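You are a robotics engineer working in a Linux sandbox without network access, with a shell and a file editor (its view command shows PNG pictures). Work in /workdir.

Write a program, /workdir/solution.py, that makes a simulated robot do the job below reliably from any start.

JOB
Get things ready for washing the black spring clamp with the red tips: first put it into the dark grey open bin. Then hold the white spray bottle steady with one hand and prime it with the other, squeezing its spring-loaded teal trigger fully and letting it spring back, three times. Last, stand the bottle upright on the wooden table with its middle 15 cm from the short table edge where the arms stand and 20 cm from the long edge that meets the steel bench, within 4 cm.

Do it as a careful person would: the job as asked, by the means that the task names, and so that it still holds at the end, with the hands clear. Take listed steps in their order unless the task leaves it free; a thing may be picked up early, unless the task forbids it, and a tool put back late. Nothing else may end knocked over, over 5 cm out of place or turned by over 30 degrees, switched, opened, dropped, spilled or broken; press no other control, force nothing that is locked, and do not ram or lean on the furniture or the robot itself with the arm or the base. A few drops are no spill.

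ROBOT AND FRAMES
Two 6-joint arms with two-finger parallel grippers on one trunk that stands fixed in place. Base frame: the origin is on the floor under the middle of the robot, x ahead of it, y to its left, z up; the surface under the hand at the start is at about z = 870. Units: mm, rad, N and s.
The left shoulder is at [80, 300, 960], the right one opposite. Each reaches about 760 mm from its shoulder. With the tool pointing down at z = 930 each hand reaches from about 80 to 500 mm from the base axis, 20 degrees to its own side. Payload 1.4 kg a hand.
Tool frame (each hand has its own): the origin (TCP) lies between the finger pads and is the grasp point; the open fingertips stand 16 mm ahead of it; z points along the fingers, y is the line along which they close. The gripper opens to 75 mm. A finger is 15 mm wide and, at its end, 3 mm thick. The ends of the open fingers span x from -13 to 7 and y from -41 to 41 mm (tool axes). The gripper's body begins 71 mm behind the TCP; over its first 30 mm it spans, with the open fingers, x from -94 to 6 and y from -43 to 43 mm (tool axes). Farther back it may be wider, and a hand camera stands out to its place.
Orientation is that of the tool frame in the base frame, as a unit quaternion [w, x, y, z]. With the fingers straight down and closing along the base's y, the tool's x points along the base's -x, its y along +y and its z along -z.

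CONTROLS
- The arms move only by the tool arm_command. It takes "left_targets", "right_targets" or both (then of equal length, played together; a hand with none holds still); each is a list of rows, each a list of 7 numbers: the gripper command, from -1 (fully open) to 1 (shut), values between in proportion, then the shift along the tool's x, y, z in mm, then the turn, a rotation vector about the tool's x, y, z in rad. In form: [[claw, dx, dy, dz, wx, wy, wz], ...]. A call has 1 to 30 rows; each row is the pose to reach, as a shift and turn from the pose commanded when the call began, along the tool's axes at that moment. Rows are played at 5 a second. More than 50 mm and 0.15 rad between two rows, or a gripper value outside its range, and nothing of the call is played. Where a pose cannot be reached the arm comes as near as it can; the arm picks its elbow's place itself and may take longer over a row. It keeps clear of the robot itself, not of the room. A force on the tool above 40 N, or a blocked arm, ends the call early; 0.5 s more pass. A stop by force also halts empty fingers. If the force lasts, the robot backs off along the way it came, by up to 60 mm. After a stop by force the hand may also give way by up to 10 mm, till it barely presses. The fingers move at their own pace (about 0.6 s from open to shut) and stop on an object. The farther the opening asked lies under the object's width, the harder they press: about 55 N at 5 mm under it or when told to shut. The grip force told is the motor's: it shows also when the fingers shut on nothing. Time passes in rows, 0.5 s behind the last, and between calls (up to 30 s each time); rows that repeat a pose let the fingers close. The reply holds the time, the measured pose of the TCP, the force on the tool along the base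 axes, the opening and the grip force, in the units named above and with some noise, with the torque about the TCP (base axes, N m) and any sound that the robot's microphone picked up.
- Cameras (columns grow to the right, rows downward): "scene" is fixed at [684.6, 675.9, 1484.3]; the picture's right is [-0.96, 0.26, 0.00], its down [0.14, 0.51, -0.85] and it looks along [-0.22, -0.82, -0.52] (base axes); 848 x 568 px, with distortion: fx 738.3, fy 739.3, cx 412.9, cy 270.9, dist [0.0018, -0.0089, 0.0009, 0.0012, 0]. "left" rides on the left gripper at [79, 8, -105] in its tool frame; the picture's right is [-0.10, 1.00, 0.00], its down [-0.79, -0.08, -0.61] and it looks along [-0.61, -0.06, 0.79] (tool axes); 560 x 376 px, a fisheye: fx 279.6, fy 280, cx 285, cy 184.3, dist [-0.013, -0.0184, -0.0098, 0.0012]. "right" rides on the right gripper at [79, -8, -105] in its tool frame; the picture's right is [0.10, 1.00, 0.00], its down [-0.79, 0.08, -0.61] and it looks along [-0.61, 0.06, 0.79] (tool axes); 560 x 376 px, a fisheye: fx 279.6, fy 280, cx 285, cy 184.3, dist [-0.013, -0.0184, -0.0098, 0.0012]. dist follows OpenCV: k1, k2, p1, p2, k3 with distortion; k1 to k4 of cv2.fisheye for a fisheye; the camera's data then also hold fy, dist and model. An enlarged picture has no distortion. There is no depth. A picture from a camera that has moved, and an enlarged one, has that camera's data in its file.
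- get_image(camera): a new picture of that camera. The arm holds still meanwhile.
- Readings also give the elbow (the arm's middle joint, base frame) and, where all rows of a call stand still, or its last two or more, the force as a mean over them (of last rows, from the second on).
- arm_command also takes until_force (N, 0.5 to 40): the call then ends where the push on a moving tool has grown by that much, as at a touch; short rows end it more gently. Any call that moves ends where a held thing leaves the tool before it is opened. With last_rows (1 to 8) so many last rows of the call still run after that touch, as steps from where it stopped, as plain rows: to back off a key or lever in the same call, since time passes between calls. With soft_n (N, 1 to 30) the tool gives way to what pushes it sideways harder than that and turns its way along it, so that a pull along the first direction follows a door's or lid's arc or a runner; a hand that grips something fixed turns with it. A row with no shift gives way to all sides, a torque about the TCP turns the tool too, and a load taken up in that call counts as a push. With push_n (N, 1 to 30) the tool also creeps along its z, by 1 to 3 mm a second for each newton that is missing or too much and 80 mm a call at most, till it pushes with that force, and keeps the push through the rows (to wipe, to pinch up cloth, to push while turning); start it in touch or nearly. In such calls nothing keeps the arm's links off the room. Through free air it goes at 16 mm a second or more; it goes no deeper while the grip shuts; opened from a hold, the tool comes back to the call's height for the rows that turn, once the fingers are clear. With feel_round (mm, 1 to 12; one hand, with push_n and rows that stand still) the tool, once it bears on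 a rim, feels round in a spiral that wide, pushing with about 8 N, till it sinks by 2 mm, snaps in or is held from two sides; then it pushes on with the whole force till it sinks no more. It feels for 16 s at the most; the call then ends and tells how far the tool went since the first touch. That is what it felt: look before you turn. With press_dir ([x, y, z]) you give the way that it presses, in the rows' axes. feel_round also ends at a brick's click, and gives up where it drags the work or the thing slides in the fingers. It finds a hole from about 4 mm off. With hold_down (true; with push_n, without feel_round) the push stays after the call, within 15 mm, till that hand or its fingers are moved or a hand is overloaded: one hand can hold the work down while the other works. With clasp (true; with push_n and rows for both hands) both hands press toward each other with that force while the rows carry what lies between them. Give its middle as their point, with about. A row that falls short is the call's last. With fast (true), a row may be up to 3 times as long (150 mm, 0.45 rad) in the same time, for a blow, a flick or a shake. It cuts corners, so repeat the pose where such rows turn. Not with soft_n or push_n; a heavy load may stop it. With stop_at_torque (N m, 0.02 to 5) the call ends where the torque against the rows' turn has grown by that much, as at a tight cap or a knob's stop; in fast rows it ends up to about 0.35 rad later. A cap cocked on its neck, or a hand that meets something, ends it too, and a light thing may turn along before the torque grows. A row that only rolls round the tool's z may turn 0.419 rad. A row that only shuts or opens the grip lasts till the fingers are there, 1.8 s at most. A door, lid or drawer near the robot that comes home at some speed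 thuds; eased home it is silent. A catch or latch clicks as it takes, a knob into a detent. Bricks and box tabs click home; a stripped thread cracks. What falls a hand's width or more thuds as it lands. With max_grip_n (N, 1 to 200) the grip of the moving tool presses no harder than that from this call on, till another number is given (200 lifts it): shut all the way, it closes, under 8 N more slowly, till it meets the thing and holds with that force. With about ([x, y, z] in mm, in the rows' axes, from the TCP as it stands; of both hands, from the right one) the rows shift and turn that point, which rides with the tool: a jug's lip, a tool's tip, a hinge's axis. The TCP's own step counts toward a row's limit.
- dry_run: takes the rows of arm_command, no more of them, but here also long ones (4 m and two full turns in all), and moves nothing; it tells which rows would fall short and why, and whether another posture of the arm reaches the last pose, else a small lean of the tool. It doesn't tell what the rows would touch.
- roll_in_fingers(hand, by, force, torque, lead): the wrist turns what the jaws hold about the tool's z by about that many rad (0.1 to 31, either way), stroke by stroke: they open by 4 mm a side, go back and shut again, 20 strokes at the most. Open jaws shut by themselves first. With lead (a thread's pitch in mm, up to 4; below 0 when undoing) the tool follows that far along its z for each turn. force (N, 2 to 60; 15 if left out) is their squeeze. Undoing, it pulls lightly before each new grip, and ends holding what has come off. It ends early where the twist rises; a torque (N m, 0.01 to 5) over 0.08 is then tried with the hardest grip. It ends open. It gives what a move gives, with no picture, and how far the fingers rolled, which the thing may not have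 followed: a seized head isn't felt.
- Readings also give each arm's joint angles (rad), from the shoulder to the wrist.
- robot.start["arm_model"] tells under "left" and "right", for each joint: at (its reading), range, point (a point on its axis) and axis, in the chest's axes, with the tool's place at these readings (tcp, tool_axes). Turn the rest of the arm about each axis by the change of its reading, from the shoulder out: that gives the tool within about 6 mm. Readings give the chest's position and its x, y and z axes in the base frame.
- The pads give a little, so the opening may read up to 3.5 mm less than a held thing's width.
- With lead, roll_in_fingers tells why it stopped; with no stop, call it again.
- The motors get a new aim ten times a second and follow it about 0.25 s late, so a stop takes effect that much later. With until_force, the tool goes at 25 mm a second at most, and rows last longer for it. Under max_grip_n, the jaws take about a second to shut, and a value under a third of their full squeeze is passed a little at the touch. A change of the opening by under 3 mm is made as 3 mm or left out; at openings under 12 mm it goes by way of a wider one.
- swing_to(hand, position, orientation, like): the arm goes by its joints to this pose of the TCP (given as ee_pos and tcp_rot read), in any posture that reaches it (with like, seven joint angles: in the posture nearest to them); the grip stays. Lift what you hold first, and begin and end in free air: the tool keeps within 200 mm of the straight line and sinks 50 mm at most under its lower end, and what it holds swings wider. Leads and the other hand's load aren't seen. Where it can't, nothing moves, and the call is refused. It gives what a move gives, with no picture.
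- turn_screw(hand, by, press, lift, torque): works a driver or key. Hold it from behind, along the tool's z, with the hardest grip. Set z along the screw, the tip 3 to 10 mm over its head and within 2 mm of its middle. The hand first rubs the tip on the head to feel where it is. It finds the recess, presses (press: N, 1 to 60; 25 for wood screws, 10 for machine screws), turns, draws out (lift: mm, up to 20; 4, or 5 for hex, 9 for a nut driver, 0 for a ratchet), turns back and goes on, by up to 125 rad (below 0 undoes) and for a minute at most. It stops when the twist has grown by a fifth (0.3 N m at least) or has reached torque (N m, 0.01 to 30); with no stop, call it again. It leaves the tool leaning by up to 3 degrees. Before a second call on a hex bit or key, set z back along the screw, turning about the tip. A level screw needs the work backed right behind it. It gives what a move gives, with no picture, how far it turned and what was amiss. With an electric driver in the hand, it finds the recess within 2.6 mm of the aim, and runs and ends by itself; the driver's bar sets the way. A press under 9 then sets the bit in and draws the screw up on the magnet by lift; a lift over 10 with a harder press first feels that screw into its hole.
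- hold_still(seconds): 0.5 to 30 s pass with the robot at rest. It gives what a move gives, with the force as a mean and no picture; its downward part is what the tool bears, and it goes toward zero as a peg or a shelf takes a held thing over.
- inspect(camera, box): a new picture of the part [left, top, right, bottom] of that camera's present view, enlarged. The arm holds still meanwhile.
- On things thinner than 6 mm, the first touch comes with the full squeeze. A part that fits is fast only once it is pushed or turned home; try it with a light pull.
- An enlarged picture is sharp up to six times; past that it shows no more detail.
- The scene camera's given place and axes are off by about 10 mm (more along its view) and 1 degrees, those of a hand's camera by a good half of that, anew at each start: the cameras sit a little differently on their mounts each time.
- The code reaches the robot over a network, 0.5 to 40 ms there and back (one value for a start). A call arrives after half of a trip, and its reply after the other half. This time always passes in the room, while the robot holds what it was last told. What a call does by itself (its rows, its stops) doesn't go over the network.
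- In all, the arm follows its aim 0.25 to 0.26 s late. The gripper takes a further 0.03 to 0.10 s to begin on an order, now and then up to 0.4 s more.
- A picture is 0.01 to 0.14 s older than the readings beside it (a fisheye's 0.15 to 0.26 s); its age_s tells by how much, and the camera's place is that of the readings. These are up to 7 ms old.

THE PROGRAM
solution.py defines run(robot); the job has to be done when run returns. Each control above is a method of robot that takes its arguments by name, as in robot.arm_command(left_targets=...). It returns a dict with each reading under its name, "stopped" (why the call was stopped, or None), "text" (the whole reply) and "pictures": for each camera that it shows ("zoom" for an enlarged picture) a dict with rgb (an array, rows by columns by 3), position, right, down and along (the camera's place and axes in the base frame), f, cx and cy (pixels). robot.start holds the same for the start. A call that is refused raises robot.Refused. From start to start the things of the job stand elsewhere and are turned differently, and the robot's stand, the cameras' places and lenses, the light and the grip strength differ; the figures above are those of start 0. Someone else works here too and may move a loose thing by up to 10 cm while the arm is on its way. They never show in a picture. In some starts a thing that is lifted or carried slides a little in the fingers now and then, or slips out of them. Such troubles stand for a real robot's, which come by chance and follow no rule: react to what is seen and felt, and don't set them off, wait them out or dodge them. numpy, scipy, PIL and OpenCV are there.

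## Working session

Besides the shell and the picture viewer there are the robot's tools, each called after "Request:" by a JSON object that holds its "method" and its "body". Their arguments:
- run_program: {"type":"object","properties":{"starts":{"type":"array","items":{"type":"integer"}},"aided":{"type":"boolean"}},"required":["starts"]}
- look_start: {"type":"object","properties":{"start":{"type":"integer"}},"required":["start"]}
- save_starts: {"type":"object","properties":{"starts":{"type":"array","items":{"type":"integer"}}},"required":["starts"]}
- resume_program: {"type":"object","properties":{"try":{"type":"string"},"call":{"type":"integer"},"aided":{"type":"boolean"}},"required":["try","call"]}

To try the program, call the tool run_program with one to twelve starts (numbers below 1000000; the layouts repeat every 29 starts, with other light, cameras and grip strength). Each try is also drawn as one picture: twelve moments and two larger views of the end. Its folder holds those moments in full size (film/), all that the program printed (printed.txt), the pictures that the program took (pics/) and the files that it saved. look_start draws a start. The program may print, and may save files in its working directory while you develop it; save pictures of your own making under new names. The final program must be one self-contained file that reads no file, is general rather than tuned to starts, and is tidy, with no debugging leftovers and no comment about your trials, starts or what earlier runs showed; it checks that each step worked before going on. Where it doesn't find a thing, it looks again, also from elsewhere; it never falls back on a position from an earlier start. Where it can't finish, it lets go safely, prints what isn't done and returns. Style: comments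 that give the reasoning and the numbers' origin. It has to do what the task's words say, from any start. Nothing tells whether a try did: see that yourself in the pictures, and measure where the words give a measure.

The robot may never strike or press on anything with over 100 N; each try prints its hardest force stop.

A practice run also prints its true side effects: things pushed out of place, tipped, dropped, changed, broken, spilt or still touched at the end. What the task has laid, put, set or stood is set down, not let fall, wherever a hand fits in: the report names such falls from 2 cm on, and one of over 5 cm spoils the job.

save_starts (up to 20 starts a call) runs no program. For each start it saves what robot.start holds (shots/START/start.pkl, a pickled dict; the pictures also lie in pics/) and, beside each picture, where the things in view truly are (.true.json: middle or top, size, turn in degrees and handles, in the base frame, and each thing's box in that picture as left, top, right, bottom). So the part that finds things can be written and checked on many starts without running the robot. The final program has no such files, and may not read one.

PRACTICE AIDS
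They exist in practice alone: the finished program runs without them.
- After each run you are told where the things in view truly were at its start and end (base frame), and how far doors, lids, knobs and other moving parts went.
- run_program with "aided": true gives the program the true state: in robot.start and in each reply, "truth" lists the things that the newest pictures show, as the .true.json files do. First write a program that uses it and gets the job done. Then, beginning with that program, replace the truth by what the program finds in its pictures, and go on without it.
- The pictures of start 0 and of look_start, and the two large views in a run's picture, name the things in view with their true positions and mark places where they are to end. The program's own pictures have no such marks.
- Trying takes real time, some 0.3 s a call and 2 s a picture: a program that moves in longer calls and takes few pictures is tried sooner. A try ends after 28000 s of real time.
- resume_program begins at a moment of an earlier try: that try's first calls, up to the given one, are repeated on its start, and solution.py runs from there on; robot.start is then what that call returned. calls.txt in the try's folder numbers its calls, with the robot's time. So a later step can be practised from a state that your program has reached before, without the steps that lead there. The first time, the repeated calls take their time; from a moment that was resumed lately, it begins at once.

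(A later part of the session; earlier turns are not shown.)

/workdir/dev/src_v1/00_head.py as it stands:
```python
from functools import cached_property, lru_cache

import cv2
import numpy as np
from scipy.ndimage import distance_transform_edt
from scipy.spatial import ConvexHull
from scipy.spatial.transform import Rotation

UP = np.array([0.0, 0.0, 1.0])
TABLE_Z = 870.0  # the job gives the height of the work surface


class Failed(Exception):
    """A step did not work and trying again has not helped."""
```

```bash
cd /workdir && cat dev/src/60_job.py
```

```text
# ---------------------------------------------------------------- the job
GOAL = np.array([150.0, 200.0, 0.0])  # from the table's short edge and from its bench edge
GOAL_TOLERANCE = 20.0  # half of what is allowed; the rest is for the error in finding the edges
STROKES = 3
TRIES = 7
CLAMP_WEIGHT, BOTTLE_WEIGHT = 1.0, 10.0  # N, from how far they bend the arm
CLAMP_GRIP = 40.0  # N; the fingertips have only a small patch of it to hold on to
HOP_HEIGHT, HOP_LENGTH = 10.0, 200.0  # low, so that a slip does no harm; short, so that it is unhurried
SQUEEZED = 42.0, 53.0  # opening with the trigger home: 63 from collar to trigger, less 12 to 18 of stroke


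def lookout(x, y, heading=0.0, dip=1.3):
    """A hand's pose 16 cm over the near end of the table, from where its camera overlooks it."""
    return pose(aimed(heading, dip), [x, y, TABLE_Z + 160])


class Job:
    """The left hand takes the clamp and works the trigger; the right one holds and carries the bottle."""

    def __init__(self, robot):
        self.hands = self.left, self.right = Hand(robot, "left"), Hand(robot, "right")
        self.sight = Sight(robot, self.hands)
        self.world = self.sight.world
        self.plan = Planner(self.world, self.hands)
        self.corner = None
        self.picked_at = None
        self.at_bottle = []  # the hands whose fingers are round it
        self.drift = np.zeros(2)
        self.strokes = 0

    # ---- getting about

    def travel(self, hand, T):
        hand.follow(self.plan.route(hand, hand.joints(T)), 22.0 if hand.load else 32.0)

    def park(self, hand):
        self.travel(hand, self.plan.clear_of_all(hand, lookout(410, hand.kin.root[1]), 30))

    def close_in(self, hand, name, planner, stations):
        """Go toward a thing by stations, each a function of the planned pose. At each, look at the thing and
        plan anew; if it has been moved meanwhile, begin again with the first. Gives the last plan."""
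        plan, stage, seen = planner(hand), 0, False
        for _ in range(len(stations) + 5):
            if plan.cost > FEASIBLE:
                raise Failed(f"the {hand.side} hand cannot get at the {name}")
            if stage == len(stations):
                if not seen:
                    raise Failed(f"the {hand.side} hand does not see the {name}")
                return plan
            self.travel(hand, stations[stage](plan.pose))
            if hand.load:
                self.check_clamp()
            elif abs(hand.width - plan.opening) > 3:
                hand.grip(plan.opening)
            if name in self.sight.look(hand, name)[1]:
                seen = True
            else:
                self.see(None, name)
            earlier, plan = plan, planner(hand, plan)
            distance, angle = gap(earlier.pose, plan.pose)
            kept = distance < 25 and angle < 0.25 and abs(plan.opening - earlier.opening) < 3
            stage, seen = (stage + 1, seen) if kept else (0, False)
        raise Failed(f"the {name} does not keep still")

    def set_back(self, hand, back, wanted):
        """A station so far back from a pose, on the level, and then as low as leaves the wanted clearance."""
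        def station(T):
            ahead = T[:2, 2] / np.linalg.norm(T[:2, 2])
            return self.plan.clear_of_all(hand, shift(*-back * ahead, 30) @ T, wanted)

        return station

    # ---- looking

    def see(self, hand, name):
        if name not in self.sight.look(hand, name)[1]:
            raise Failed(f"the {name} is not where it was")

    def look_from(self, hand, T, name=None):
        self.travel(hand, self.plan.clear_of_all(hand, T, 30))
        return self.sight.look(hand, name)

    def find_corner(self):
        """Measure the table's corner, which the scene camera does not always see."""
        self.right.grip(0)  # shut jaws hide less
        for y, heading in ((-230, 0.1), (-150, 0.1), (-330, 0.0)):
            view, shown = self.look_from(self.right, lookout(410, y, heading))
            corner, clarity = table_corner(self.world, view)
            if shown and clarity > 0.45:
                self.corner = corner
                return self.park(self.right)
        raise Failed("the table's edges do not show")

    def seek(self, name):
        """Look for a thing from one place after another."""
        if name in self.sight.look(target=name)[1]:
            return
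        for hand, T in ((self.left, lookout(470, 240, -0.15, 1.13)), (self.right, lookout(430, -200, 0.4, 1.13)),
                        (self.left, lookout(560, 380, -0.6, 1.2)), (self.left, lookout(480, 60, -0.3, 1.3))):
            shown = self.look_from(hand, shift(z=60) @ T, name)[1]
            self.park(hand)
            if name in shown:
                return
        raise Failed(f"the {name} is nowhere to be seen")

    def survey(self):
        self.sight.look()
        for hand in self.hands:
            if hand.T[2, 3] < TABLE_Z + 60:
                hand.swing(hand.raised(hand.q, 80))
        self.find_corner()
        self.look_from(self.left, shift(z=30) @ lookout(500, 240, -0.15, 1.13))

    # ---- the clamp

    def bin_clamp(self):
        if "bin" not in self.world:
            self.seek("bin")
        if not self.left.load:
            if "clamp" not in self.world:
                if self.clamp_is_in_bin():
                    return
                self.seek("clamp")
            self.pick_clamp()
        self.lay_clamp()
        if not self.clamp_is_in_bin():
            raise Failed("the clamp does not show in the bin")

    def pick_clamp(self):
        hand = self.left
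        plan = self.close_in(hand, "clamp", self.plan.pinch,
                             (lambda T: self.plan.clear_of_all(hand, shift(z=50) @ T @ shift(z=-60), 28), lambda T: hand.above(T, 35)))
        hand.glide(hand.above(plan.pose, 28))
        self.plan.tried.append(plan.choice[:2])
        if hand.lower(plan.pose) > 7:
            raise Failed("the fingers have come down on something")
        hand.grip(0, CLAMP_GRIP)
        if hand.width < 4:
            hand.grip(plan.opening)
            raise Failed("the jaws have missed the clamp")
        hand.load, hand.weight = (CLAMP, inverse(hand.T) @ self.world["clamp"]), CLAMP_WEIGHT
        self.picked_at = plan
        self.world.forget("clamp")
        hand.swing(hand.raised(hand.q, 70), 12)

    def check_clamp(self):
        """See that the clamp is still in the jaws, and how it sits there now."""
        if self.left.width < 4:
            raise Failed("the clamp has slipped out")
        self.sight.look_at_load(self.left)

    def lay_clamp(self):
        hand = self.left
        self.check_clamp()
        plan = self.close_in(hand, "bin", self.plan.release, (self.set_back(hand, 110, 30), self.set_back(hand, 40, 20)))
        self.put_down(plan)

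    def put_down(self, plan):
        hand = self.left
        self.travel(hand, hand.above(plan.pose, 85))
        hand.lower(plan.pose)
        hand.load, hand.weight = None, 0.0
        hand.grip(plan.opening)
        hand.swing(hand.raised(hand.q, 110), 12)

    def clamp_is_in_bin(self):
        """Whether the red tips show through the bin's opening, to the scene camera or to a hand above it."""
        if red_in_bin(self.world, self.sight.look()[0]):
            return True
        self.left.grip(0)
        self.travel(self.left, self.plan.viewpoint(self.left, self.world["bin"][:3, 3]))
        return red_in_bin(self.world, self.sight.look(self.left, "bin")[0])

    # ---- the bottle

    def reach_for_bottle(self, hand, planner, stand_offs):
        """Bring a hand's open jaws round the bottle, along their own axis."""
        plan = self.close_in(hand, "bottle", planner, [lambda T, back=back: T @ shift(z=-back) for back in stand_offs])
        self.at_bottle.append(hand)
        hand.glide(plan.pose, 10)
        return plan.pose

    def leave_bottle(self, hand):
        if hand in self.at_bottle:
            hand.grip(FULL_OPENING)
            hand.glide(hand.T @ shift(z=-STAND_OFF - 30))
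            self.at_bottle.remove(hand)

    def take_bottle(self):
        hand = self.right
        if hand in self.at_bottle:
            return
        if "bottle" not in self.world:
            self.seek("bottle")
        hand.settle(self.reach_for_bottle(hand, self.plan.head_grip, (STAND_OFF + 30, 40)))
        # Gently at first, so that the hand gives way rather than the bottle.
        hand.grip(0, 10)
        hand.grip(0, 200)
        self.check_bottle()

    def check_bottle(self):
        if abs(self.right.width - 2 * HEAD_HALF_WIDTH) > 6:
            raise Failed("the bottle's head is not in the jaws")

    def carry_bottle(self, cost, spot):
        """Stand the bottle on a spot and let go of it, so that it settles flat on its base."""
        hand, start = self.right, self.world["bottle"]
        if cost > FEASIBLE:
            raise Failed("there is no room for the bottle")
        hops = int(gap(start, spot)[0] / HOP_LENGTH) + 1
        for stop in blend(start, spot, np.arange(1, hops + 1) / hops):
            self.take_bottle()
            held = inverse(hand.T) @ self.world["bottle"]
            try:
                hand.hop(shift(*-self.drift) @ stop @ inverse(held), BOTTLE_WEIGHT, HOP_HEIGHT)
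            finally:
                there = hand.T @ held
                self.world.put("bottle", Body(on_table(*there[:2, 3], yaw_of(there)), BOTTLE), STANDING)
            self.check_bottle()
            self.leave_bottle(hand)
            self.see(hand, "bottle")
            # It hangs a little aslant from the bent wrist and so lands off its spot, much alike each time.
            self.drift = np.clip(self.drift + 0.8 * (self.world["bottle"] - stop)[:2, 3], -15, 15)

    def prime_bottle(self):
        """The bottle stands out of the left hand's reach, so the right one first brings it nearer."""
        self.park(self.left)
        self.take_bottle()
        self.carry_bottle(*self.plan.priming_spot(self.right, self.left, self.corner, apply(self.corner, GOAL)))
        self.take_bottle()
        hand = self.left
        T = self.reach_for_bottle(hand, self.plan.squeeze, (STAND_OFF, 30))
        while self.strokes < STROKES:
            hand.settle(T)
            self.check_bottle()
            # 45 N is well over what a pump takes. This one clicks near the end of its stroke.
            full = "click" in hand.grip(0, 45)["text"] or SQUEEZED[0] < hand.width < SQUEEZED[1]
            self.strokes += full
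            hand.grip(FULL_OPENING)
            if not full:
                raise Failed("the trigger has not gone home")
        self.leave_bottle(hand)

    def stand_bottle(self):
        self.park(self.left)
        goal = apply(self.corner, GOAL)
        if np.linalg.norm(self.world["bottle"][:3, 3] - goal) > GOAL_TOLERANCE:
            self.take_bottle()
            self.carry_bottle(*self.plan.last_spot(self.right, self.corner, goal))
        self.leave_bottle(self.right)
        self.park(self.right)
        self.seek("bottle")
        if np.linalg.norm(self.world["bottle"][:3, 3] - goal) > GOAL_TOLERANCE:
            raise Failed("the bottle stands off its place")

    # ---- when something goes wrong

    def recover(self):
        """Get both hands clear and look over the table again."""
        for hand in self.hands:
            self.leave_bottle(hand)
        hand = self.left
        if hand.load:
            hand.grip(0, CLAMP_GRIP)
            if hand.width < 4:
                hand.load, hand.weight = None, 0.0
        if hand.T[2, 3] < TABLE_Z + 120:
            hand.swing(hand.raised(hand.q, TABLE_Z + 130 - hand.T[2, 3]), 12)
        self.sight.look()
        for hand in self.hands:
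            self.park(hand)
        self.sight.look()

    def give_up(self):
        """A clamp still in hand goes back where it lay."""
        self.recover()
        if self.left.load:
            self.put_down(self.picked_at)
            self.park(self.left)


def succeeds(*actions):
    try:
        for action in actions:
            action()
    except Failed as trouble:
        print(f"Trouble: {trouble}.")
        return False
    return True


def run(robot):
    job = Job(robot)
    steps = [(job.survey, "finding the table's edges"), (job.bin_clamp, "putting the clamp into the bin"),
             (job.prime_bottle, "priming the bottle"), (job.stand_bottle, "standing the bottle in its place")]
    for done, (step, _) in enumerate(steps):
        if not (succeeds(step) or any(succeeds(job.recover, step) for _ in range(TRIES - 1))):
            succeeds(job.give_up)
            print("Not done: " + "; ".join(words for _, words in steps[done:]) + ".")
            return
    print("Done: the clamp is in the bin, and the bottle is primed and stands in its place.")
```

```bash
cd /workdir && cat dev/src/00_head.py dev/src/10_kin.py dev/src/20_shapes.py dev/src/25_models.py dev/src/27_hand.py
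```

```text
from collections import namedtuple
from functools import cached_property, lru_cache, partial

import cv2
import numpy as np
from scipy.ndimage import distance_transform_edt
from scipy.spatial import ConvexHull
from scipy.spatial.transform import Rotation

UP = np.array([0.0, 0.0, 1.0])
TABLE_Z = 870.0  # the job gives the height of the work surface


class Failed(Exception):
    """A step has not worked."""


# ---------------------------------------------------------------- poses
# A pose is a 4x4 matrix; functions marked "batch" take any leading dimensions.

def pose(rotation, position):
    """Batch: poses from rotation matrices and positions."""
    rotation, position = np.asarray(rotation, float), np.asarray(position, float)
    out = np.zeros(np.broadcast_shapes(rotation.shape[:-2], position.shape[:-1]) + (4, 4))
    out[..., :3, :3], out[..., :3, 3], out[..., 3, 3] = rotation, position, 1.0
    return out


def turn(axis, angle):
    """Batch: rotation matrices about x, y or z (axis 0, 1, 2)."""
    angle = np.asarray(angle, float)
    i, j = (axis + 1) % 3, (axis + 2) % 3
    out = np.zeros(angle.shape + (3, 3))
    out[..., axis, axis] = 1.0
    out[..., i, i] = out[..., j, j] = np.cos(angle)
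    out[..., j, i], out[..., i, j] = np.sin(angle), -np.sin(angle)
    return out


def shift(x=0.0, y=0.0, z=0.0):
    return pose(np.eye(3), [x, y, z])


def on_table(x, y, yaw):
    """Pose of a thing that stands on the table."""
    return pose(turn(2, yaw), [x, y, TABLE_Z])


def inverse(T):
    back = np.swapaxes(T[..., :3, :3], -1, -2)
    return pose(back, -(back @ T[..., :3, 3:])[..., 0])


def apply(T, points):
    """Batch in T: points (n, 3) given in the frame T, expressed in its parent."""
    points = np.asarray(points, float)
    if points.ndim == 1:
        return T[..., :3, :3] @ points + T[..., :3, 3]
    return points @ np.swapaxes(T[..., :3, :3], -1, -2) + T[..., None, :3, 3]


def rotvec(R):
    return Rotation.from_matrix(R).as_rotvec()


def from_rotvec(v):
    return Rotation.from_rotvec(v).as_matrix()


def yaw_of(T):
    return np.arctan2(T[1, 0], T[0, 0])


def wrap(angle, period=2 * np.pi):
    return (angle + period / 2) % period - period / 2


def gap(A, B):
    """Distance (mm) and angle (rad) between two poses."""
    return (np.linalg.norm(A[:3, 3] - B[:3, 3]), np.linalg.norm(rotvec(A[:3, :3].T @ B[:3, :3])))


def blend(A, B, share):
    """Poses part of the way from A to B, on a straight line."""
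    share = np.asarray(share, float)[..., None]
    R = A[:3, :3] @ from_rotvec(share * rotvec(A[:3, :3].T @ B[:3, :3]))
    return pose(R, A[:3, 3] + share * (B[:3, 3] - A[:3, 3]))


def ease(share):
    """From 0 to 1, starting and stopping gently."""
    share = np.clip(share, 0, 1)
    return share ** 2 * (3 - 2 * share)


def aimed(heading, dip, roll=0.0):
    """Batch: tool orientation whose fingers point along a compass heading, dipped below the
    horizontal. With roll 0 the jaws close horizontally and the camera hangs underneath."""
    return turn(2, heading) @ turn(1, np.pi / 2 + np.asarray(dip, float)) @ turn(2, roll)


# ---------------------------------------------------------------- arm kinematics
# Link lengths: robot.start["arm_model"] turned back to zero readings. The arm is a turntable, three
# parallel pitch joints, and a yaw and a roll joint whose axes meet in the wrist point.
UPPER_ARM = 264.0
FOREARM = np.hypot(60.0, 245.0)
FOREARM_KINK = np.arctan2(60.0, 245.0)  # elbow reading at which the arm is straight
WRIST_LINK = 74.0
WRIST_IN_TOOL = np.array([-44.0, 0.0, -166.3])
SHOULDER_AHEAD = 20.0


class Kinematics:
    """Closed-form kinematics. Joints: turntable, shoulder, elbow, pitch, yaw, roll, each counted
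    positive about the base's +z, +y, +y, +y, +x, +z when the arm points straight up."""

    def __init__(self, start, side):
        model = start["arm_model"][side]
        self.root = np.array(model["point"][0]) * [1, 1, 0] + start["chest position"]
        mirror = np.sign(model["axis"][0][2])
        self.sign = np.array([mirror, 1, 1, 1, mirror, mirror])
        ends = np.array([self.from_readings(r) for r in np.array(model["range"]).T])
        self.low, self.high = ends.min(0), ends.max(0)
        self.low[2] = FOREARM_KINK

    def from_readings(self, readings):
        return (np.asarray(readings)[[0, 1, 3, 4, 5, 6]] - [0, 0, 0, 0, np.pi / 2, 0]) * self.sign

    def links(self, q):
        """Batch: frames of the upper arm, forearm, wrist link and tool."""
        plane = turn(2, q[..., 0])
        shoulder = self.root + SHOULDER_AHEAD * plane[..., 0]
        upper = plane @ turn(1, q[..., 1])
        elbow = shoulder + UPPER_ARM * upper[..., 2]
        fore = upper @ turn(1, q[..., 2] - FOREARM_KINK)
        pitch = elbow + FOREARM * fore[..., 2]
        link = fore @ turn(1, q[..., 3] + FOREARM_KINK)
        wrist = pitch + WRIST_LINK * link[..., 2]
        tool = link @ turn(0, q[..., 4]) @ turn(2, q[..., 5])
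        return (pose(upper, shoulder), pose(fore, elbow), pose(link, wrist),
                pose(tool, wrist - tool @ WRIST_IN_TOOL))

    def forward(self, q):
        return self.links(np.asarray(q, float))[3]

    def solve(self, T):
        """Batch: elbow-up joints for tool poses, and the room left (mm) to full stretch or to the
        nearest joint stop, where one degree counts as 2 mm. Negative room: out of reach."""
        R = T[..., :3, :3]
        w = apply(T, WRIST_IN_TOOL) - self.root
        base = np.arctan2(w[..., 1], w[..., 0])
        M = turn(2, -base) @ R
        pitch = np.arctan2(M[..., 0, 2], M[..., 2, 2])
        pitch = np.where(pitch < -1.0, pitch + 2 * np.pi, pitch)
        yaw = -np.arcsin(np.clip(M[..., 1, 2], -1, 1))
        roll = np.arctan2(M[..., 1, 0], M[..., 1, 1])
        r = np.hypot(w[..., 0], w[..., 1]) - SHOULDER_AHEAD - WRIST_LINK * np.sin(pitch)
        h = w[..., 2] - WRIST_LINK * np.cos(pitch)
        span = np.hypot(r, h)
        bend = np.arccos(np.clip((span ** 2 - UPPER_ARM ** 2 - FOREARM ** 2) / (2 * UPPER_ARM * FOREARM), -1, 1))
        lift = np.arctan2(r, h) - np.arctan2(FOREARM * np.sin(bend), UPPER_ARM + FOREARM * np.cos(bend))
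        elbow = bend + FOREARM_KINK
        q = np.stack([base, lift, elbow, pitch - lift - elbow, yaw, roll], -1)
        stops = np.minimum(q - self.low, self.high - q)
        stops[..., 2] = self.high[2] - elbow
        return q, np.minimum(UPPER_ARM + FOREARM - span, 2 * np.degrees(stops.min(-1)))


# ---------------------------------------------------------------- shapes

class Shape:
    """A union of convex parts, each given as (colour, corner points)."""

    def __init__(self, parts):
        self.colours = np.array([colour for colour, _ in parts])
        self.corners = [np.asarray(points, float) for _, points in parts]
        planes, edges, owners = [], [], []
        for index, points in enumerate(self.corners):
            hull = ConvexHull(points)
            faces = hull.equations
            planes.append(np.unique(faces.round(5), axis=0))
            for i, (triangle, neighbours) in enumerate(zip(hull.simplices, hull.neighbors)):
                for k, j in enumerate(neighbours):
                    if i < j and faces[i, :3] @ faces[j, :3] < 0.99999:
                        edges.append(np.r_[points[np.delete(triangle, k)].ravel(), faces[i], faces[j]])
                        owners.append(index)
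        self.first = np.cumsum([0] + [len(p) for p in planes[:-1]])
        self.planes, self.edges, self.owners = np.vstack(planes), np.array(edges), np.array(owners)
        points = np.vstack(self.corners)
        self.middle = (points.min(0) + points.max(0)) / 2
        self.radius = np.linalg.norm(points - self.middle, axis=1).max()

    def outline(self, T, eye, spacing):
        """Points on each part's silhouette as seen from eye, their outward normals and colours."""
        e = apply(inverse(T), eye)
        rim = (self.edges[:, 6:10] @ np.r_[e, 1] > 0) != (self.edges[:, 10:] @ np.r_[e, 1] > 0)
        edges = self.edges[rim]
        a, b = edges[:, :3], edges[:, 3:6]
        normals = np.cross(b - a, (a - e) / np.linalg.norm(a - e, axis=1, keepdims=True))
        lengths = np.linalg.norm(normals, axis=1) + 1e-9
        normals *= (np.sign(np.sum(normals * (edges[:, 6:9] + edges[:, 10:13]), 1)) / lengths)[:, None]
        ends = np.cumsum(lengths)
        at = np.arange(spacing / 2, lengths.sum(), spacing)
        i = np.searchsorted(ends, at)
        points = b[i] - (b - a)[i] * ((ends[i] - at) / lengths[i])[:, None]
        return apply(T, points), normals[i] @ T[:3, :3].T, self.colours[self.owners[rim][i]]

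    def cast(self, T, eye, points):
        """First hit of the rays from eye through points: range (1 at the point, inf for a miss), colour."""
        back = inverse(T)
        e = apply(back, eye)
        slope = (apply(back, points) - e) @ self.planes[:, :3].T
        slope[slope == 0] = 1e-12
        t = -(self.planes @ np.r_[e, 1]) / slope
        enter = np.maximum.reduceat(np.where(slope < 0, t, -np.inf), self.first, axis=1)
        leave = np.minimum.reduceat(np.where(slope > 0, t, np.inf), self.first, axis=1)
        hits = np.where((enter < leave) & (enter > 0), enter, np.inf)
        return hits.min(1), self.colours[hits.argmin(1)]

    @cached_property
    def cloud(self):
        """Points on the surface, one to a cell of 6 mm. Corners go first, then edges, then faces."""
        points = self.corners + [np.linspace(e[:3], e[3:6], int(np.linalg.norm(e[3:6] - e[:3]) / 3) + 2) for e in self.edges]
        for corners in self.corners:
            for triangle in corners[ConvexHull(corners).simplices]:
                n = int(np.ptp(triangle, axis=0).max() / 4) + 1
                shares = np.array([(i, j, n - i - j) for i in range(n + 1) for j in range(n + 1 - i)]) / n
                points.append(shares @ triangle)
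        points = np.vstack(points)
        return points[np.unique(np.floor(points / 6), axis=0, return_index=True)[1]]

    def distance(self, T, points, cap):
        """Lower bound of the signed distance from points (..., 3) to the shape, at most cap."""
        out = np.full(points.shape[:-1], float(cap))
        near = np.sum((points - apply(T, self.middle)) ** 2, -1) < (self.radius + cap) ** 2
        if near.any():
            heights = apply(inverse(T), points[near]) @ self.planes[:, :3].T + self.planes[:, 3]
            out[near] = np.minimum(np.maximum.reduceat(heights, self.first, axis=1).min(1), cap)
        return out


def box(xs, ys, zs):
    return np.array([(x, y, z) for x in xs for y in ys for z in zs], float)


def plate(outline_xy, zs):
    return np.array([(x, y, z) for x, y in outline_xy for z in zs], float)


def slab(outline_xz, half_width):
    return np.array([(x, y, z) for x, z in outline_xz for y in (-half_width, half_width)], float)


def loft(rings, sides=16):
    """Rounded sections (z, half length, half width, superellipse exponent)."""
    angle = (np.arange(sides) + 0.5) * 2 * np.pi / sides
    c, s = np.cos(angle), np.sin(angle)
    return np.vstack([np.c_[a * np.sign(c) * abs(c) ** (2 / n), b * np.sign(s) * abs(s) ** (2 / n),
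                            np.full(sides, z)] for z, a, b, n in rings])


def cylinder(radius, z0, z1):
    return loft([(z0, radius, radius, 2), (z1, radius, radius, 2)])


def open_box(colour, a, b, height, wall):
    walls = [box((s * a, s * (a - wall)), (-b, b), (0, height)) for s in (-1, 1)]
    walls += [box((-a, a), (s * b, s * (b - wall)), (0, height)) for s in (-1, 1)]
    return Shape([(colour, points) for points in walls + [box((-a, a), (-b, b), (0, wall))]])


# The things' measures (mm) are taken from enlarged pictures. Each has its origin on the table.
BIN_HALF, BIN_HEIGHT, BIN_WALL = (74.6, 69.7), 79.0, 3.0
BIN = open_box("dark", *BIN_HALF, BIN_HEIGHT, BIN_WALL)
TUB = open_box("red", 34.7, 44.6, 49.0, 2.5)
BLOCK = Shape([("dark", slab([(-45, 0), (44.6, 0), (38.6, 35), (11, 59), (-20, 54.5)], 24.2))])

# The clamp's y runs from the handles through the pivot (origin) to the red tips.
CLAMP = Shape([(colour, plate([(s * x, y) for x, y in outline], zs)) for s in (-1, 1) for colour, outline, zs in (
    ("dark", ((34, -58.8), (25, -61.5), (0, -4), (0, 1), (12, 1)), (0.3, 16.5)),
    ("dark", ((12, 1), (0, 1), (2, 4), (11.3, 28), (20, 26.2)), (0.3, 16.5)),
    ("dark", ((20, 26.2), (11.3, 28), (6, 44), (5, 54), (12.4, 51)), (0.3, 16.5)),
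    ("red", ((0.7, 44), (6.8, 44), (7.7, 60.4), (0.7, 60.4)), (0.3, 17)))])
# The fingers find no way in between its handles, so they treat it as one solid wedge whose long
# sides taper by this angle.
CLAMP_WEDGE, CLAMP_TAPER = Shape([("dark", np.vstack(CLAMP.corners))]), 0.16

# The bottle's z is the neck's axis and its x points the way it sprays.
COLLAR_RADIUS, TRIGGER_FRONT, HEAD_HALF_WIDTH = 16.3, 47.0, 11.2
BOTTLE = Shape([
    ("white", loft([(0, 47.3, 26, 2.6), (7, 52.6, 29.7, 2.6), (90, 52.6, 29.7, 2.6), (110, 50.9, 27.7, 2.6),
                    (125, 43.5, 26.4, 2.3), (180, 15.1, 15.1, 2)], 24)),
    ("white", cylinder(13.9, 178, 209)),
    ("teal", cylinder(COLLAR_RADIUS, 208.5, 227)),
    ("teal", cylinder(12, 226, 240)),
    ("white", slab([(-30, 237), (12, 240), (44.3, 250), (44.3, 267), (40, 270.7), (-22.5, 267), (-31, 260)], HEAD_HALF_WIDTH)),
    ("white", slab([(-39.2, 230), (-34, 227), (-17, 237), (-22, 262), (-31.5, 259)], HEAD_HALF_WIDTH)),
    ("teal", box((44.5, 57.7), (-7.4, 7.4), (253, 268))),
    ("teal", slab([(32, 246), (39, 248), (TRIGGER_FRONT, 221), (39.6, 223)], 6.3)),
    ("teal", slab([(TRIGGER_FRONT, 221), (39.6, 223), (38.9, 201.7), (43.4, 201.7)], 6.3))])


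# ---------------------------------------------------------------- the robot's own shape
# Tool frame; from the job's figures and from pictures of the hand.
FULL_OPENING = 75.0
# Sections of one finger: z, the edge on the camera's side (x), the slanting edge (x), and the inner
# and outer face (y beyond half the opening).
FINGER = np.array([(16, 4.2, 2, 0, 3.2), (13, 4.4, -3.2, 0, 4.2), (4, 5, -13.2, 0, 5.4), (-6, 5.7, -22.8, 0.6, 6.2),
                   (-20, 6.6, -35, 1.5, 9.2), (-32, 7.4, -46.5, 2.4, 13.6), (-44, 8.2, -62, 3.2, 17.4),
                   (-54, 8.9, -84, 3.9, 20.8), (-62, 9, -94, 4.5, 23.3), (-72, 9, -94, 4.5, 24.5)])


def finger_parts(width, cuts, blade=None):
    """Both fingers, cut at the given sections into convex parts. blade: thickness of the slanting edge."""
    def section(row, side):
        z, near, far, inner, outer = row
        back = outer if blade is None else inner + blade
        return [(x, side * (width / 2 + y), z) for x, y in ((near, inner), (near, outer), (far, inner), (far, back))]

    return [np.vstack([section(row, side) for row in FINGER[a:b + 1]])
            for side in (-1, 1) for a, b in zip(cuts, cuts[1:])]


PALM = [box((-94, 8), (-43, 43), (-96, -66)), box((-94, -70), (-16, 16), (-122, -96)),
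        cylinder(30, -195, -94) + [-44, 0, 0]]
# The camera is a cube of about 22 mm that stands on edge at the end of a stalk.
CAMERA = [box((-20, 80), (-9, 9), (-123, -108)),
          box(*[(-12, 12), (-17, 17), (-12, 12)]) @ turn(1, -0.66).T + [86, 0, -115]]


@lru_cache(64)
def hand_shape(width, margin, with_camera=True):
    """The hand as convex parts, grown by a margin (mm)."""
    parts = finger_parts(width, (0, 3, 6, 9)) + PALM + (CAMERA if with_camera else [])
    grow = box(*[(-margin, margin)] * 3)
    return Shape([("robot", (points[:, None] + grow).reshape(-1, 3)) for points in parts])


# Upper arm, forearm and wrist link in the frames of Kinematics.links, with about 10 mm to spare.
LINKS = (Shape([("robot", box((-50, 50), (-50, 50), (-70, UPPER_ARM + 50)))]),
         Shape([("robot", box((-95, 50), (-55, 55), (-45, 110))), ("robot", box((-70, 42), (-45, 45), (110, FOREARM + 40)))]),
         Shape([("robot", box((-104, 42), (-45, 45), (-85, 45)))]))
```

```bash
cd /workdir && cat dev/src/40_arm.py dev/src/42_hand.py dev/src/45_room.py dev/src/50_sight.py
```

```text
# ---------------------------------------------------------------- moving an arm
# From the readings: friction stops a joint this far short of its command, the arm's own weight leaves the
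# shoulder a little low, and a load bends each joint like a spring of this stiffness (N mm per rad).
JOINT_LAG = np.radians([0.25, 0.75, 0.35, 0.4, 0.35, 0.35])
JOINT_SAG = np.radians([0.0, 0.15, 0.0, 0.0, 0.0, 0.0])
STIFFNESS = 1000 * np.array([80.0, 80.0, 85.0, 12.5, 12.0, 20.0])
MOST_ROWS = 30


class Arm:
    """One arm, in terms of its own readings. Rows are relative to the commanded pose, which no reply
    tells, so that is tracked here, as joint angles (aim)."""

    def __init__(self, robot, side):
        self.robot, self.side, self.kin = robot, side, Kinematics(robot.start, side)
        self.claw = -1.0
        self.weight = 0.0  # N, of what hangs in the jaws
        self.note(robot.start)
        self.aim = self.q.copy()
        self.doubt = 0.5  # the share of a joint's next miss that is put down to an error in aim

    def note(self, reply):
        w, x, y, z = reply[self.side + "_tcp_rot"]
        self.read = pose(Rotation.from_quat([x, y, z, w]).as_matrix(), reply[self.side + "_ee_pos"])
        self.q = self.kin.solve(self.read)[0]  # steadier than the joints' own readings
        self.width = reply[self.side + "_width"]

    def send(self, aims, **options):
        """Play joint commands, one per row. Gives the last reply."""
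        for first in range(0, len(aims), MOST_ROWS):
            part = aims[first:first + MOST_ROWS]
            steps = inverse(self.kin.forward(self.aim)) @ self.kin.forward(part)
            rows = np.c_[np.full(len(part), self.claw), steps[:, :3, 3], rotvec(steps[:, :3, :3])]
            try:
                reply = self.robot.arm_command(**{self.side + "_targets": rows.tolist()}, **options)
            except self.robot.Refused as refusal:
                raise Failed(f"a move was refused: {refusal}")
            self.note(reply)
            self.aim = part[-1].copy()
            if reply["stopped"] or "out of reach" in reply["text"]:
                # The robot has taken its command back to about where the tool is.
                self.aim, self.doubt = self.q.copy(), 0.8
            if reply["stopped"]:
                raise Failed(reply["stopped"])
        return reply

    def sag(self, q, weight):
        """Batch: how far the joints give under a weight at the fingers."""
        heights = self.kin.forward(q[..., None, :] + 1e-3 * np.eye(7, 6))[..., 2, 3]
        levers = (heights[..., :6] - heights[..., 6:]) / 1e-3
        return JOINT_SAG - np.asarray(weight)[..., None] * levers / STIFFNESS

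    def aims_for(self, wanted, weight):
        """The commands that take the joints from where they are through the wanted angles, leading each by
        its lag and its sag."""
        wanted = np.vstack([self.q, wanted])
        aims = wanted - self.sag(wanted, weight)
        leads = [np.clip(self.aim - aims[0], -JOINT_LAG, JOINT_LAG)]
        for change in np.diff(wanted, axis=0):
            leads.append(np.clip(leads[-1] + 8 * change, -JOINT_LAG, JOINT_LAG))
        aims += leads
        # What else lies between command and joint fades out on the way. A joint that has no way to go
        # keeps its command, and so stays where it is.
        fading = 1 - np.linspace(0, 1, len(wanted))[:, None] * (np.ptp(wanted, axis=0) > 1e-4)
        return (aims + (self.aim - aims[0]) * fading)[1:]

    def follow(self, path, pace, free=True):
        """Go along a dense joint path at up to pace mm a row, easing in and out. free: it ends in free air."""
        path = np.vstack([self.q, path])
        poses = self.kin.forward(path)
        moves = inverse(poses[:-1]) @ poses[1:]
        # 300 mm a radian keeps the turn per row under the limit of 0.15 rad at any pace used here.
        lengths = np.maximum(np.linalg.norm(moves[:, :3, 3], axis=1), 300 * np.linalg.norm(rotvec(moves[:, :3, :3]), axis=1))
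        along = np.r_[0, np.cumsum(lengths + 1e-6)]
        time = np.linspace(0, 1, int(1.4 * along[-1] / pace) + 4)[1:]
        at = along[-1] * (0.2 * time + 0.8 * ease(time))
        aims = self.aims_for(np.column_stack([np.interp(at, along, joint) for joint in path.T]), self.weight)
        self.send(np.vstack([aims, aims[-1], aims[-1]]))
        if free:
            self.aim += self.doubt * (self.q - path[-1]) * (np.ptp(path, axis=0) > 1e-4)
            self.doubt = max(0.25, 0.6 * self.doubt)

    def nudge(self, target, tolerance):
        """One correction toward a pose close by, with as few joints as will do, since each joint
        that moves adds its own stick-slip. False if none is needed."""
        def miss(q):
            moves = inverse(target) @ self.kin.forward(q)
            # 100 mm a radian: about what a turn does to the ends of the hand.
            return np.concatenate([moves[..., :3, 3], 100 * rotvec(moves[..., :3, :3])], -1)

        error = miss(self.q)
        if np.linalg.norm(error) < tolerance:
            return False
        J = (miss(self.q + 1e-3 * np.eye(6)) - error).T / 1e-3
        best = None
        for joints in np.indices([2] * 6).reshape(6, -1).T:
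            A = J * joints
            step = -np.linalg.solve(A.T @ A + 15 ** 2 * np.eye(6), A.T @ error)
            # Stick-slip leaves a joint about 0.15 degrees from where it was sent.
            cost = np.sum((error + A @ step) ** 2) + np.sum((A * np.radians(0.15)) ** 2)
            if best is None or cost < best[0]:
                best = cost, step
        step = best[1]
        if not np.any(abs(step) > 1e-4):
            return False
        self.follow([self.q + step], pace=8)
        return True

    def grip(self, opening, force=None):
        """Set the opening (mm); with a force (N), the jaws stop on what they meet and hold with it."""
        self.claw = 1 - 2 * opening / FULL_OPENING
        # Under a force limit the jaws take about a second.
        return self.send(np.tile(self.aim, (7 if force else 3, 1)), max_grip_n=force or 200)


class Hand(Arm):
    """An arm and its camera, in terms of where the fingers truly are. That differs from the readings by
    some millimetres and degrees, is measured with each picture and changes little between nearby poses."""

    def __init__(self, robot, side):
        super().__init__(robot, side)
        picture = robot.start["pictures"][side]
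        told = inverse(self.read) @ camera_pose(picture)
        mount, found = true_mount(picture, told)
        self.mount = mount if found > 0.6 else told
        self.error = np.eye(4)
        self.load = None  # the shape that it carries through the air, and that shape's pose in the tool frame

    @property
    def T(self):
        return self.read @ self.error

    def poses(self, q):
        return self.kin.forward(q) @ self.error

    def solve(self, T):
        return self.kin.solve(T @ inverse(self.error))

    def joints(self, T):
        q, room = self.solve(T)
        if np.min(room) < 0:
            raise Failed(f"the {self.side} arm cannot reach that far")
        return q

    def raised(self, q, height):
        """Batch: the joints with the tool lifted by the shoulder alone. That is always within reach and
        leaves the other joints at rest, so it is the most exact move that this arm has."""
        lever = np.linalg.norm(self.kin.forward(q)[..., :2, 3] - self.kin.root[:2], axis=-1) - SHOULDER_AHEAD
        return q - np.asarray(height / lever)[..., None] * np.eye(6)[1]

    def above(self, T, height):
        return self.poses(self.raised(self.joints(T), height))

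    def swing(self, q, pace=20.0):
        """Go straight in joint space."""
        self.follow(np.linspace(self.q, q, 20)[1:], pace)

    def glide(self, T, pace=12.0):
        """Go in a straight line."""
        self.follow(self.joints(blend(self.T, T, np.linspace(0, 1, 20)[1:])), pace)

    def lower(self, T):
        """From above a pose, line up the other joints while still in free air, then come down by the shoulder.
        Gives how far above the pose the hand has stayed."""
        q = self.joints(T)
        self.settle(self.poses(np.r_[q[0], self.q[1], q[2:]]))
        self.follow(np.linspace(self.q, np.r_[self.q[0], q[1], self.q[2:]], 20)[1:], 8, free=False)
        for _ in range(2):
            high = self.T[2, 3] - T[2, 3]
            if high > 2.5:  # the shoulder already bears against its friction, so it follows any further step
                self.send(self.raised(self.aim, -min(high, 12) * np.array([0.5, 1, 1, 1])))
        return self.T[2, 3] - T[2, 3]

    def hop(self, T, weight, height):
        """Lift a heavy thing by so many mm, carry it straight to the pose and set it down. The command has
        to run some 8 cm above the hand for that, and a call that ends so is taken for a blocked arm. So it
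        is all one call: 7 rows to take the weight, 14 on the way, 8 to give the weight back, 1 at rest."""
        rows = np.arange(MOST_ROWS + 1)
        borne = ease(rows / 7) - ease((rows - 21) / 8)
        way = self.joints(blend(self.T, T, ease((rows - 7) / 14)))
        self.send(self.aims_for(self.raised(way, height * borne)[1:], weight * borne))

    def settle(self, T, tolerance=3.0):
        """Take out what the joints' friction has left of the way to a pose."""
        for _ in range(3):
            if not self.nudge(T @ inverse(self.error), tolerance):
                break

    def parts(self, margin, with_camera=True):
        """The hand and its load as (shape, pose in the tool frame)."""
        shape = hand_shape(round(self.width), margin, with_camera)
        return [(shape, np.eye(4))] + ([self.load] if self.load else [])


# ---------------------------------------------------------------- keeping clear
FAR = 40.0  # clearances are not told apart beyond this


class Field:
    """Signed distance to a union of convex parts, up to FAR, looked up in a 2 mm grid."""

    def __init__(self, parts):
        corners = np.vstack(parts)
        self.origin = corners.min(0) - FAR - 2
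        axes = [np.arange(a, b + FAR + 4, 2.0) for a, b in zip(self.origin, corners.max(0))]
        solid = np.zeros([len(axis) for axis in axes], bool)
        for part in parts:
            ranges = [np.flatnonzero((axis > a - 1) & (axis < b + 1)) for axis, a, b in zip(axes, part.min(0), part.max(0))]
            cells = np.stack(np.meshgrid(*[axis[r] for axis, r in zip(axes, ranges)], indexing="ij"), -1)
            planes = np.unique(ConvexHull(part).equations.round(5), axis=0)
            solid[np.ix_(*ranges)] |= np.max(cells @ planes[:, :3].T + planes[:, 3], -1) < 0.8
        distance = distance_transform_edt(~solid) - distance_transform_edt(solid)
        self.grid = np.minimum(2 * distance, FAR).astype(np.float32)

    def __call__(self, x, y, z):
        cells = [np.clip((v - o) * 0.5 + 0.5, 0, n - 1).astype(np.intp)
                 for v, o, n in zip((x, y, z), self.origin.tolist(), self.grid.shape)]
        return self.grid[tuple(cells)]


class HandRoom:
    """Distance from a hand to points."""

    def __init__(self):
        self.finger, self.body = Field(finger_parts(0, (0, 3, 6, 9))[3:]), Field(PALM + CAMERA)

    def __call__(self, T, width, points):
        """Batch in T (n, 4, 4): the least distance from the hand at that opening to the points."""
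        out = np.full(len(T), FAR)
        for i in range(0, len(T), 200):
            part = T[i:i + 200]
            # Nothing of the hand is farther than 150 mm from this point of it.
            middles = apply(part, np.array([0.0, 0.0, -90.0]))
            near = np.all((points > middles.min(0) - 150 - FAR) & (points < middles.max(0) + 150 + FAR), axis=1)
            if near.any():
                back = inverse(part).astype(np.float32)
                x, y, z = np.moveaxis(back[:, :3, :3] @ points[near].T.astype(np.float32) + back[:, :3, 3:], 1, 0)
                out[i:i + 200] = np.minimum(self.finger(x, abs(y) - float(width) / 2, z), self.body(x, y, z)).min(1)
        return out


def minimise(cost, ranges, tries=1500, earlier=None):
    """Random search that closes in on its best finds. cost takes one array per (low, high) range. It stays near
    an earlier answer unless another is clearly better. Gives the best values and their cost."""
    random = np.random.default_rng(0)
    low, high = np.array(ranges, float).T

    def total(x):
        return cost(*x.T) + (0 if earlier is None else 15 * np.linalg.norm((x - earlier) / (high - low), axis=1))

    x = random.uniform(low, high, (tries, len(low)))
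    if earlier is not None:
        x[0] = earlier
    c = total(x)
    for width, count in zip(0.16 * 0.68 ** np.arange(8), (24, 20, 16, 12, 8, 6, 4, 3)):
        best = np.argsort(c)[:count]
        new = x[random.choice(best, 200)] + random.normal(0, width, (200, len(low))) * (high - low)
        new = np.clip(new, low, high)
        x, c = np.vstack([x[best], new]), np.r_[c[best], total(new)]
    return x[c.argmin()], cost(*x[[c.argmin()]].T)[0]


def short_of(value, wanted):
    return np.maximum(wanted - value, 0)


# ---------------------------------------------------------------- looking

class Sight:
    """Keeps the world and the hands' errors up to date from pictures."""

    def __init__(self, robot, hands):
        self.robot, self.hands, self.world, self.wood = robot, hands, World(), {}
        self.world.put("scene", Body(camera_pose(robot.start["pictures"]["scene"])), spread(10, 1))

    def snap(self, camera, carrier, mount):
        view = View(self.robot.get_image(camera=camera)["pictures"][camera], carrier, mount, self.wood.get(camera))
        self.wood[camera] = view.wood
        return view

    def take(self, hand=None):
        """A new view from a hand or else from the scene camera."""
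        world, name = self.world, hand.side if hand else "scene"
        if hand and name in world:
            # The readings' error changes with the posture, by some 3 mm and a degree over a short way.
            distance, angle = gap(world[name], hand.T)
            way = min(distance + 200 * angle, 400)
            world.bodies[name].T = hand.T
            world.loosen(name, spread(2 + 0.015 * way, 0.5 + 0.004 * way))
        elif hand:
            world.put(name, Body(hand.T), spread(8, 3))
        world.screens = []
        for other in self.hands:
            if other is hand:
                world.screens += [(shape, world.bodies[name], T) for shape, T in hand.parts(2, with_camera=False)]
            else:
                world.screens += [(shape, Body(other.T), T) for shape, T in other.parts(6 if hand else 12)]
                world.screens += [(shape, Body(T), np.eye(4)) for shape, T in zip(LINKS, other.kin.links(other.q))]
        return self.snap(name, world.bodies[name], hand.mount if hand else np.eye(4))

    def find(self, view, name):
        """Look for a thing: within 13 cm of its last place if it had one, as others move things by up to 10.
        If it does not show, it is still reckoned with where it was."""
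        world, (shape, key, period) = self.world, THINGS[name]
        before, last = world.snapshot(), [world[name]] if name in world else []
        world.forget(name)
        areas = [np.repeat(T[:2, 3], 2) + [-180, 180, -180, 180] for T in last] + [WORK_AREA]
        for area in areas:
            if world.adopt(view, name, shape, last + world.search(view, shape, key, period, area)):
                return True
        world.restore(before)
        return False

    def look(self, hand=None, target=None):
        """Take a picture and fit the camera and the things to it. Gives the view and the things that it shows
        where they are now held to be."""
        world, view = self.world, self.take(hand)
        for name in world.things():
            # Anything may have been nudged. The target is to go by this picture more than by earlier ones.
            mm, degrees = (5, 4) if name == target else (0.5, 0.3)
            world.loosen(name, spread((mm, mm, 0), (0, 0, degrees)))
        before, trusted = world.snapshot(), world.things()
        while True:
            if hand:
                world.align(view, trusted, hand.side)
            world.fit(view, trusted, (12, 9, 6, 4, 3, 3))
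            shown = {name: world.support(view, name) for name in trusted}
            shown = {name: share for name, (share, count) in shown.items() if count >= 25}
            worst = min(shown, key=shown.get, default=None)
            if worst is None or shown[worst] > (0.6 if worst == target else 0.4):
                break
            # It has been moved, and must not pull the camera along.
            trusted.remove(worst)
            world.restore(before)
        # A hand on its way to a target sees too little of the other things to find them. It leaves them to the
        # scene camera.
        held = [other.load[0] for other in self.hands if other.load]
        missing = [name for name, (shape, _, _) in THINGS.items() if name not in shown and shape not in held
                   and (name == target or name not in trusted and not (hand and target))]
        astray = set(world.things()) - set(trusted) - set(missing)
        shown = set(shown) | {name for name in missing if self.find(view, name)}
        if hand and shown:
            hand.error = inverse(hand.read) @ view.carrier.T
        if astray:
            self.look()
        return view, shown

    def look_at_load(self, hand):
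        """Fit the pose of what a hand carries, which may have slid in the fingers. Gives the share of its
        outline that was found."""
        shape, held = hand.load
        world, fingers = World(), Body(hand.T)
        world.put("hand", fingers, spread(0.1, 0.05))
        world.put("load", Body(hand.T @ held, shape), spread(4, 5))
        world.screens = [(hand_shape(round(hand.width), 1, False), fingers, np.eye(4))]
        view = self.snap(hand.side, fingers, hand.mount)
        world.fit(view, ["load"], (20, 16, 12, 9, 6, 4, 3, 3))
        share, count = world.support(view, "load")
        if share > 0.5:
            hand.load = shape, inverse(fingers.T) @ world["load"]
        return share
```

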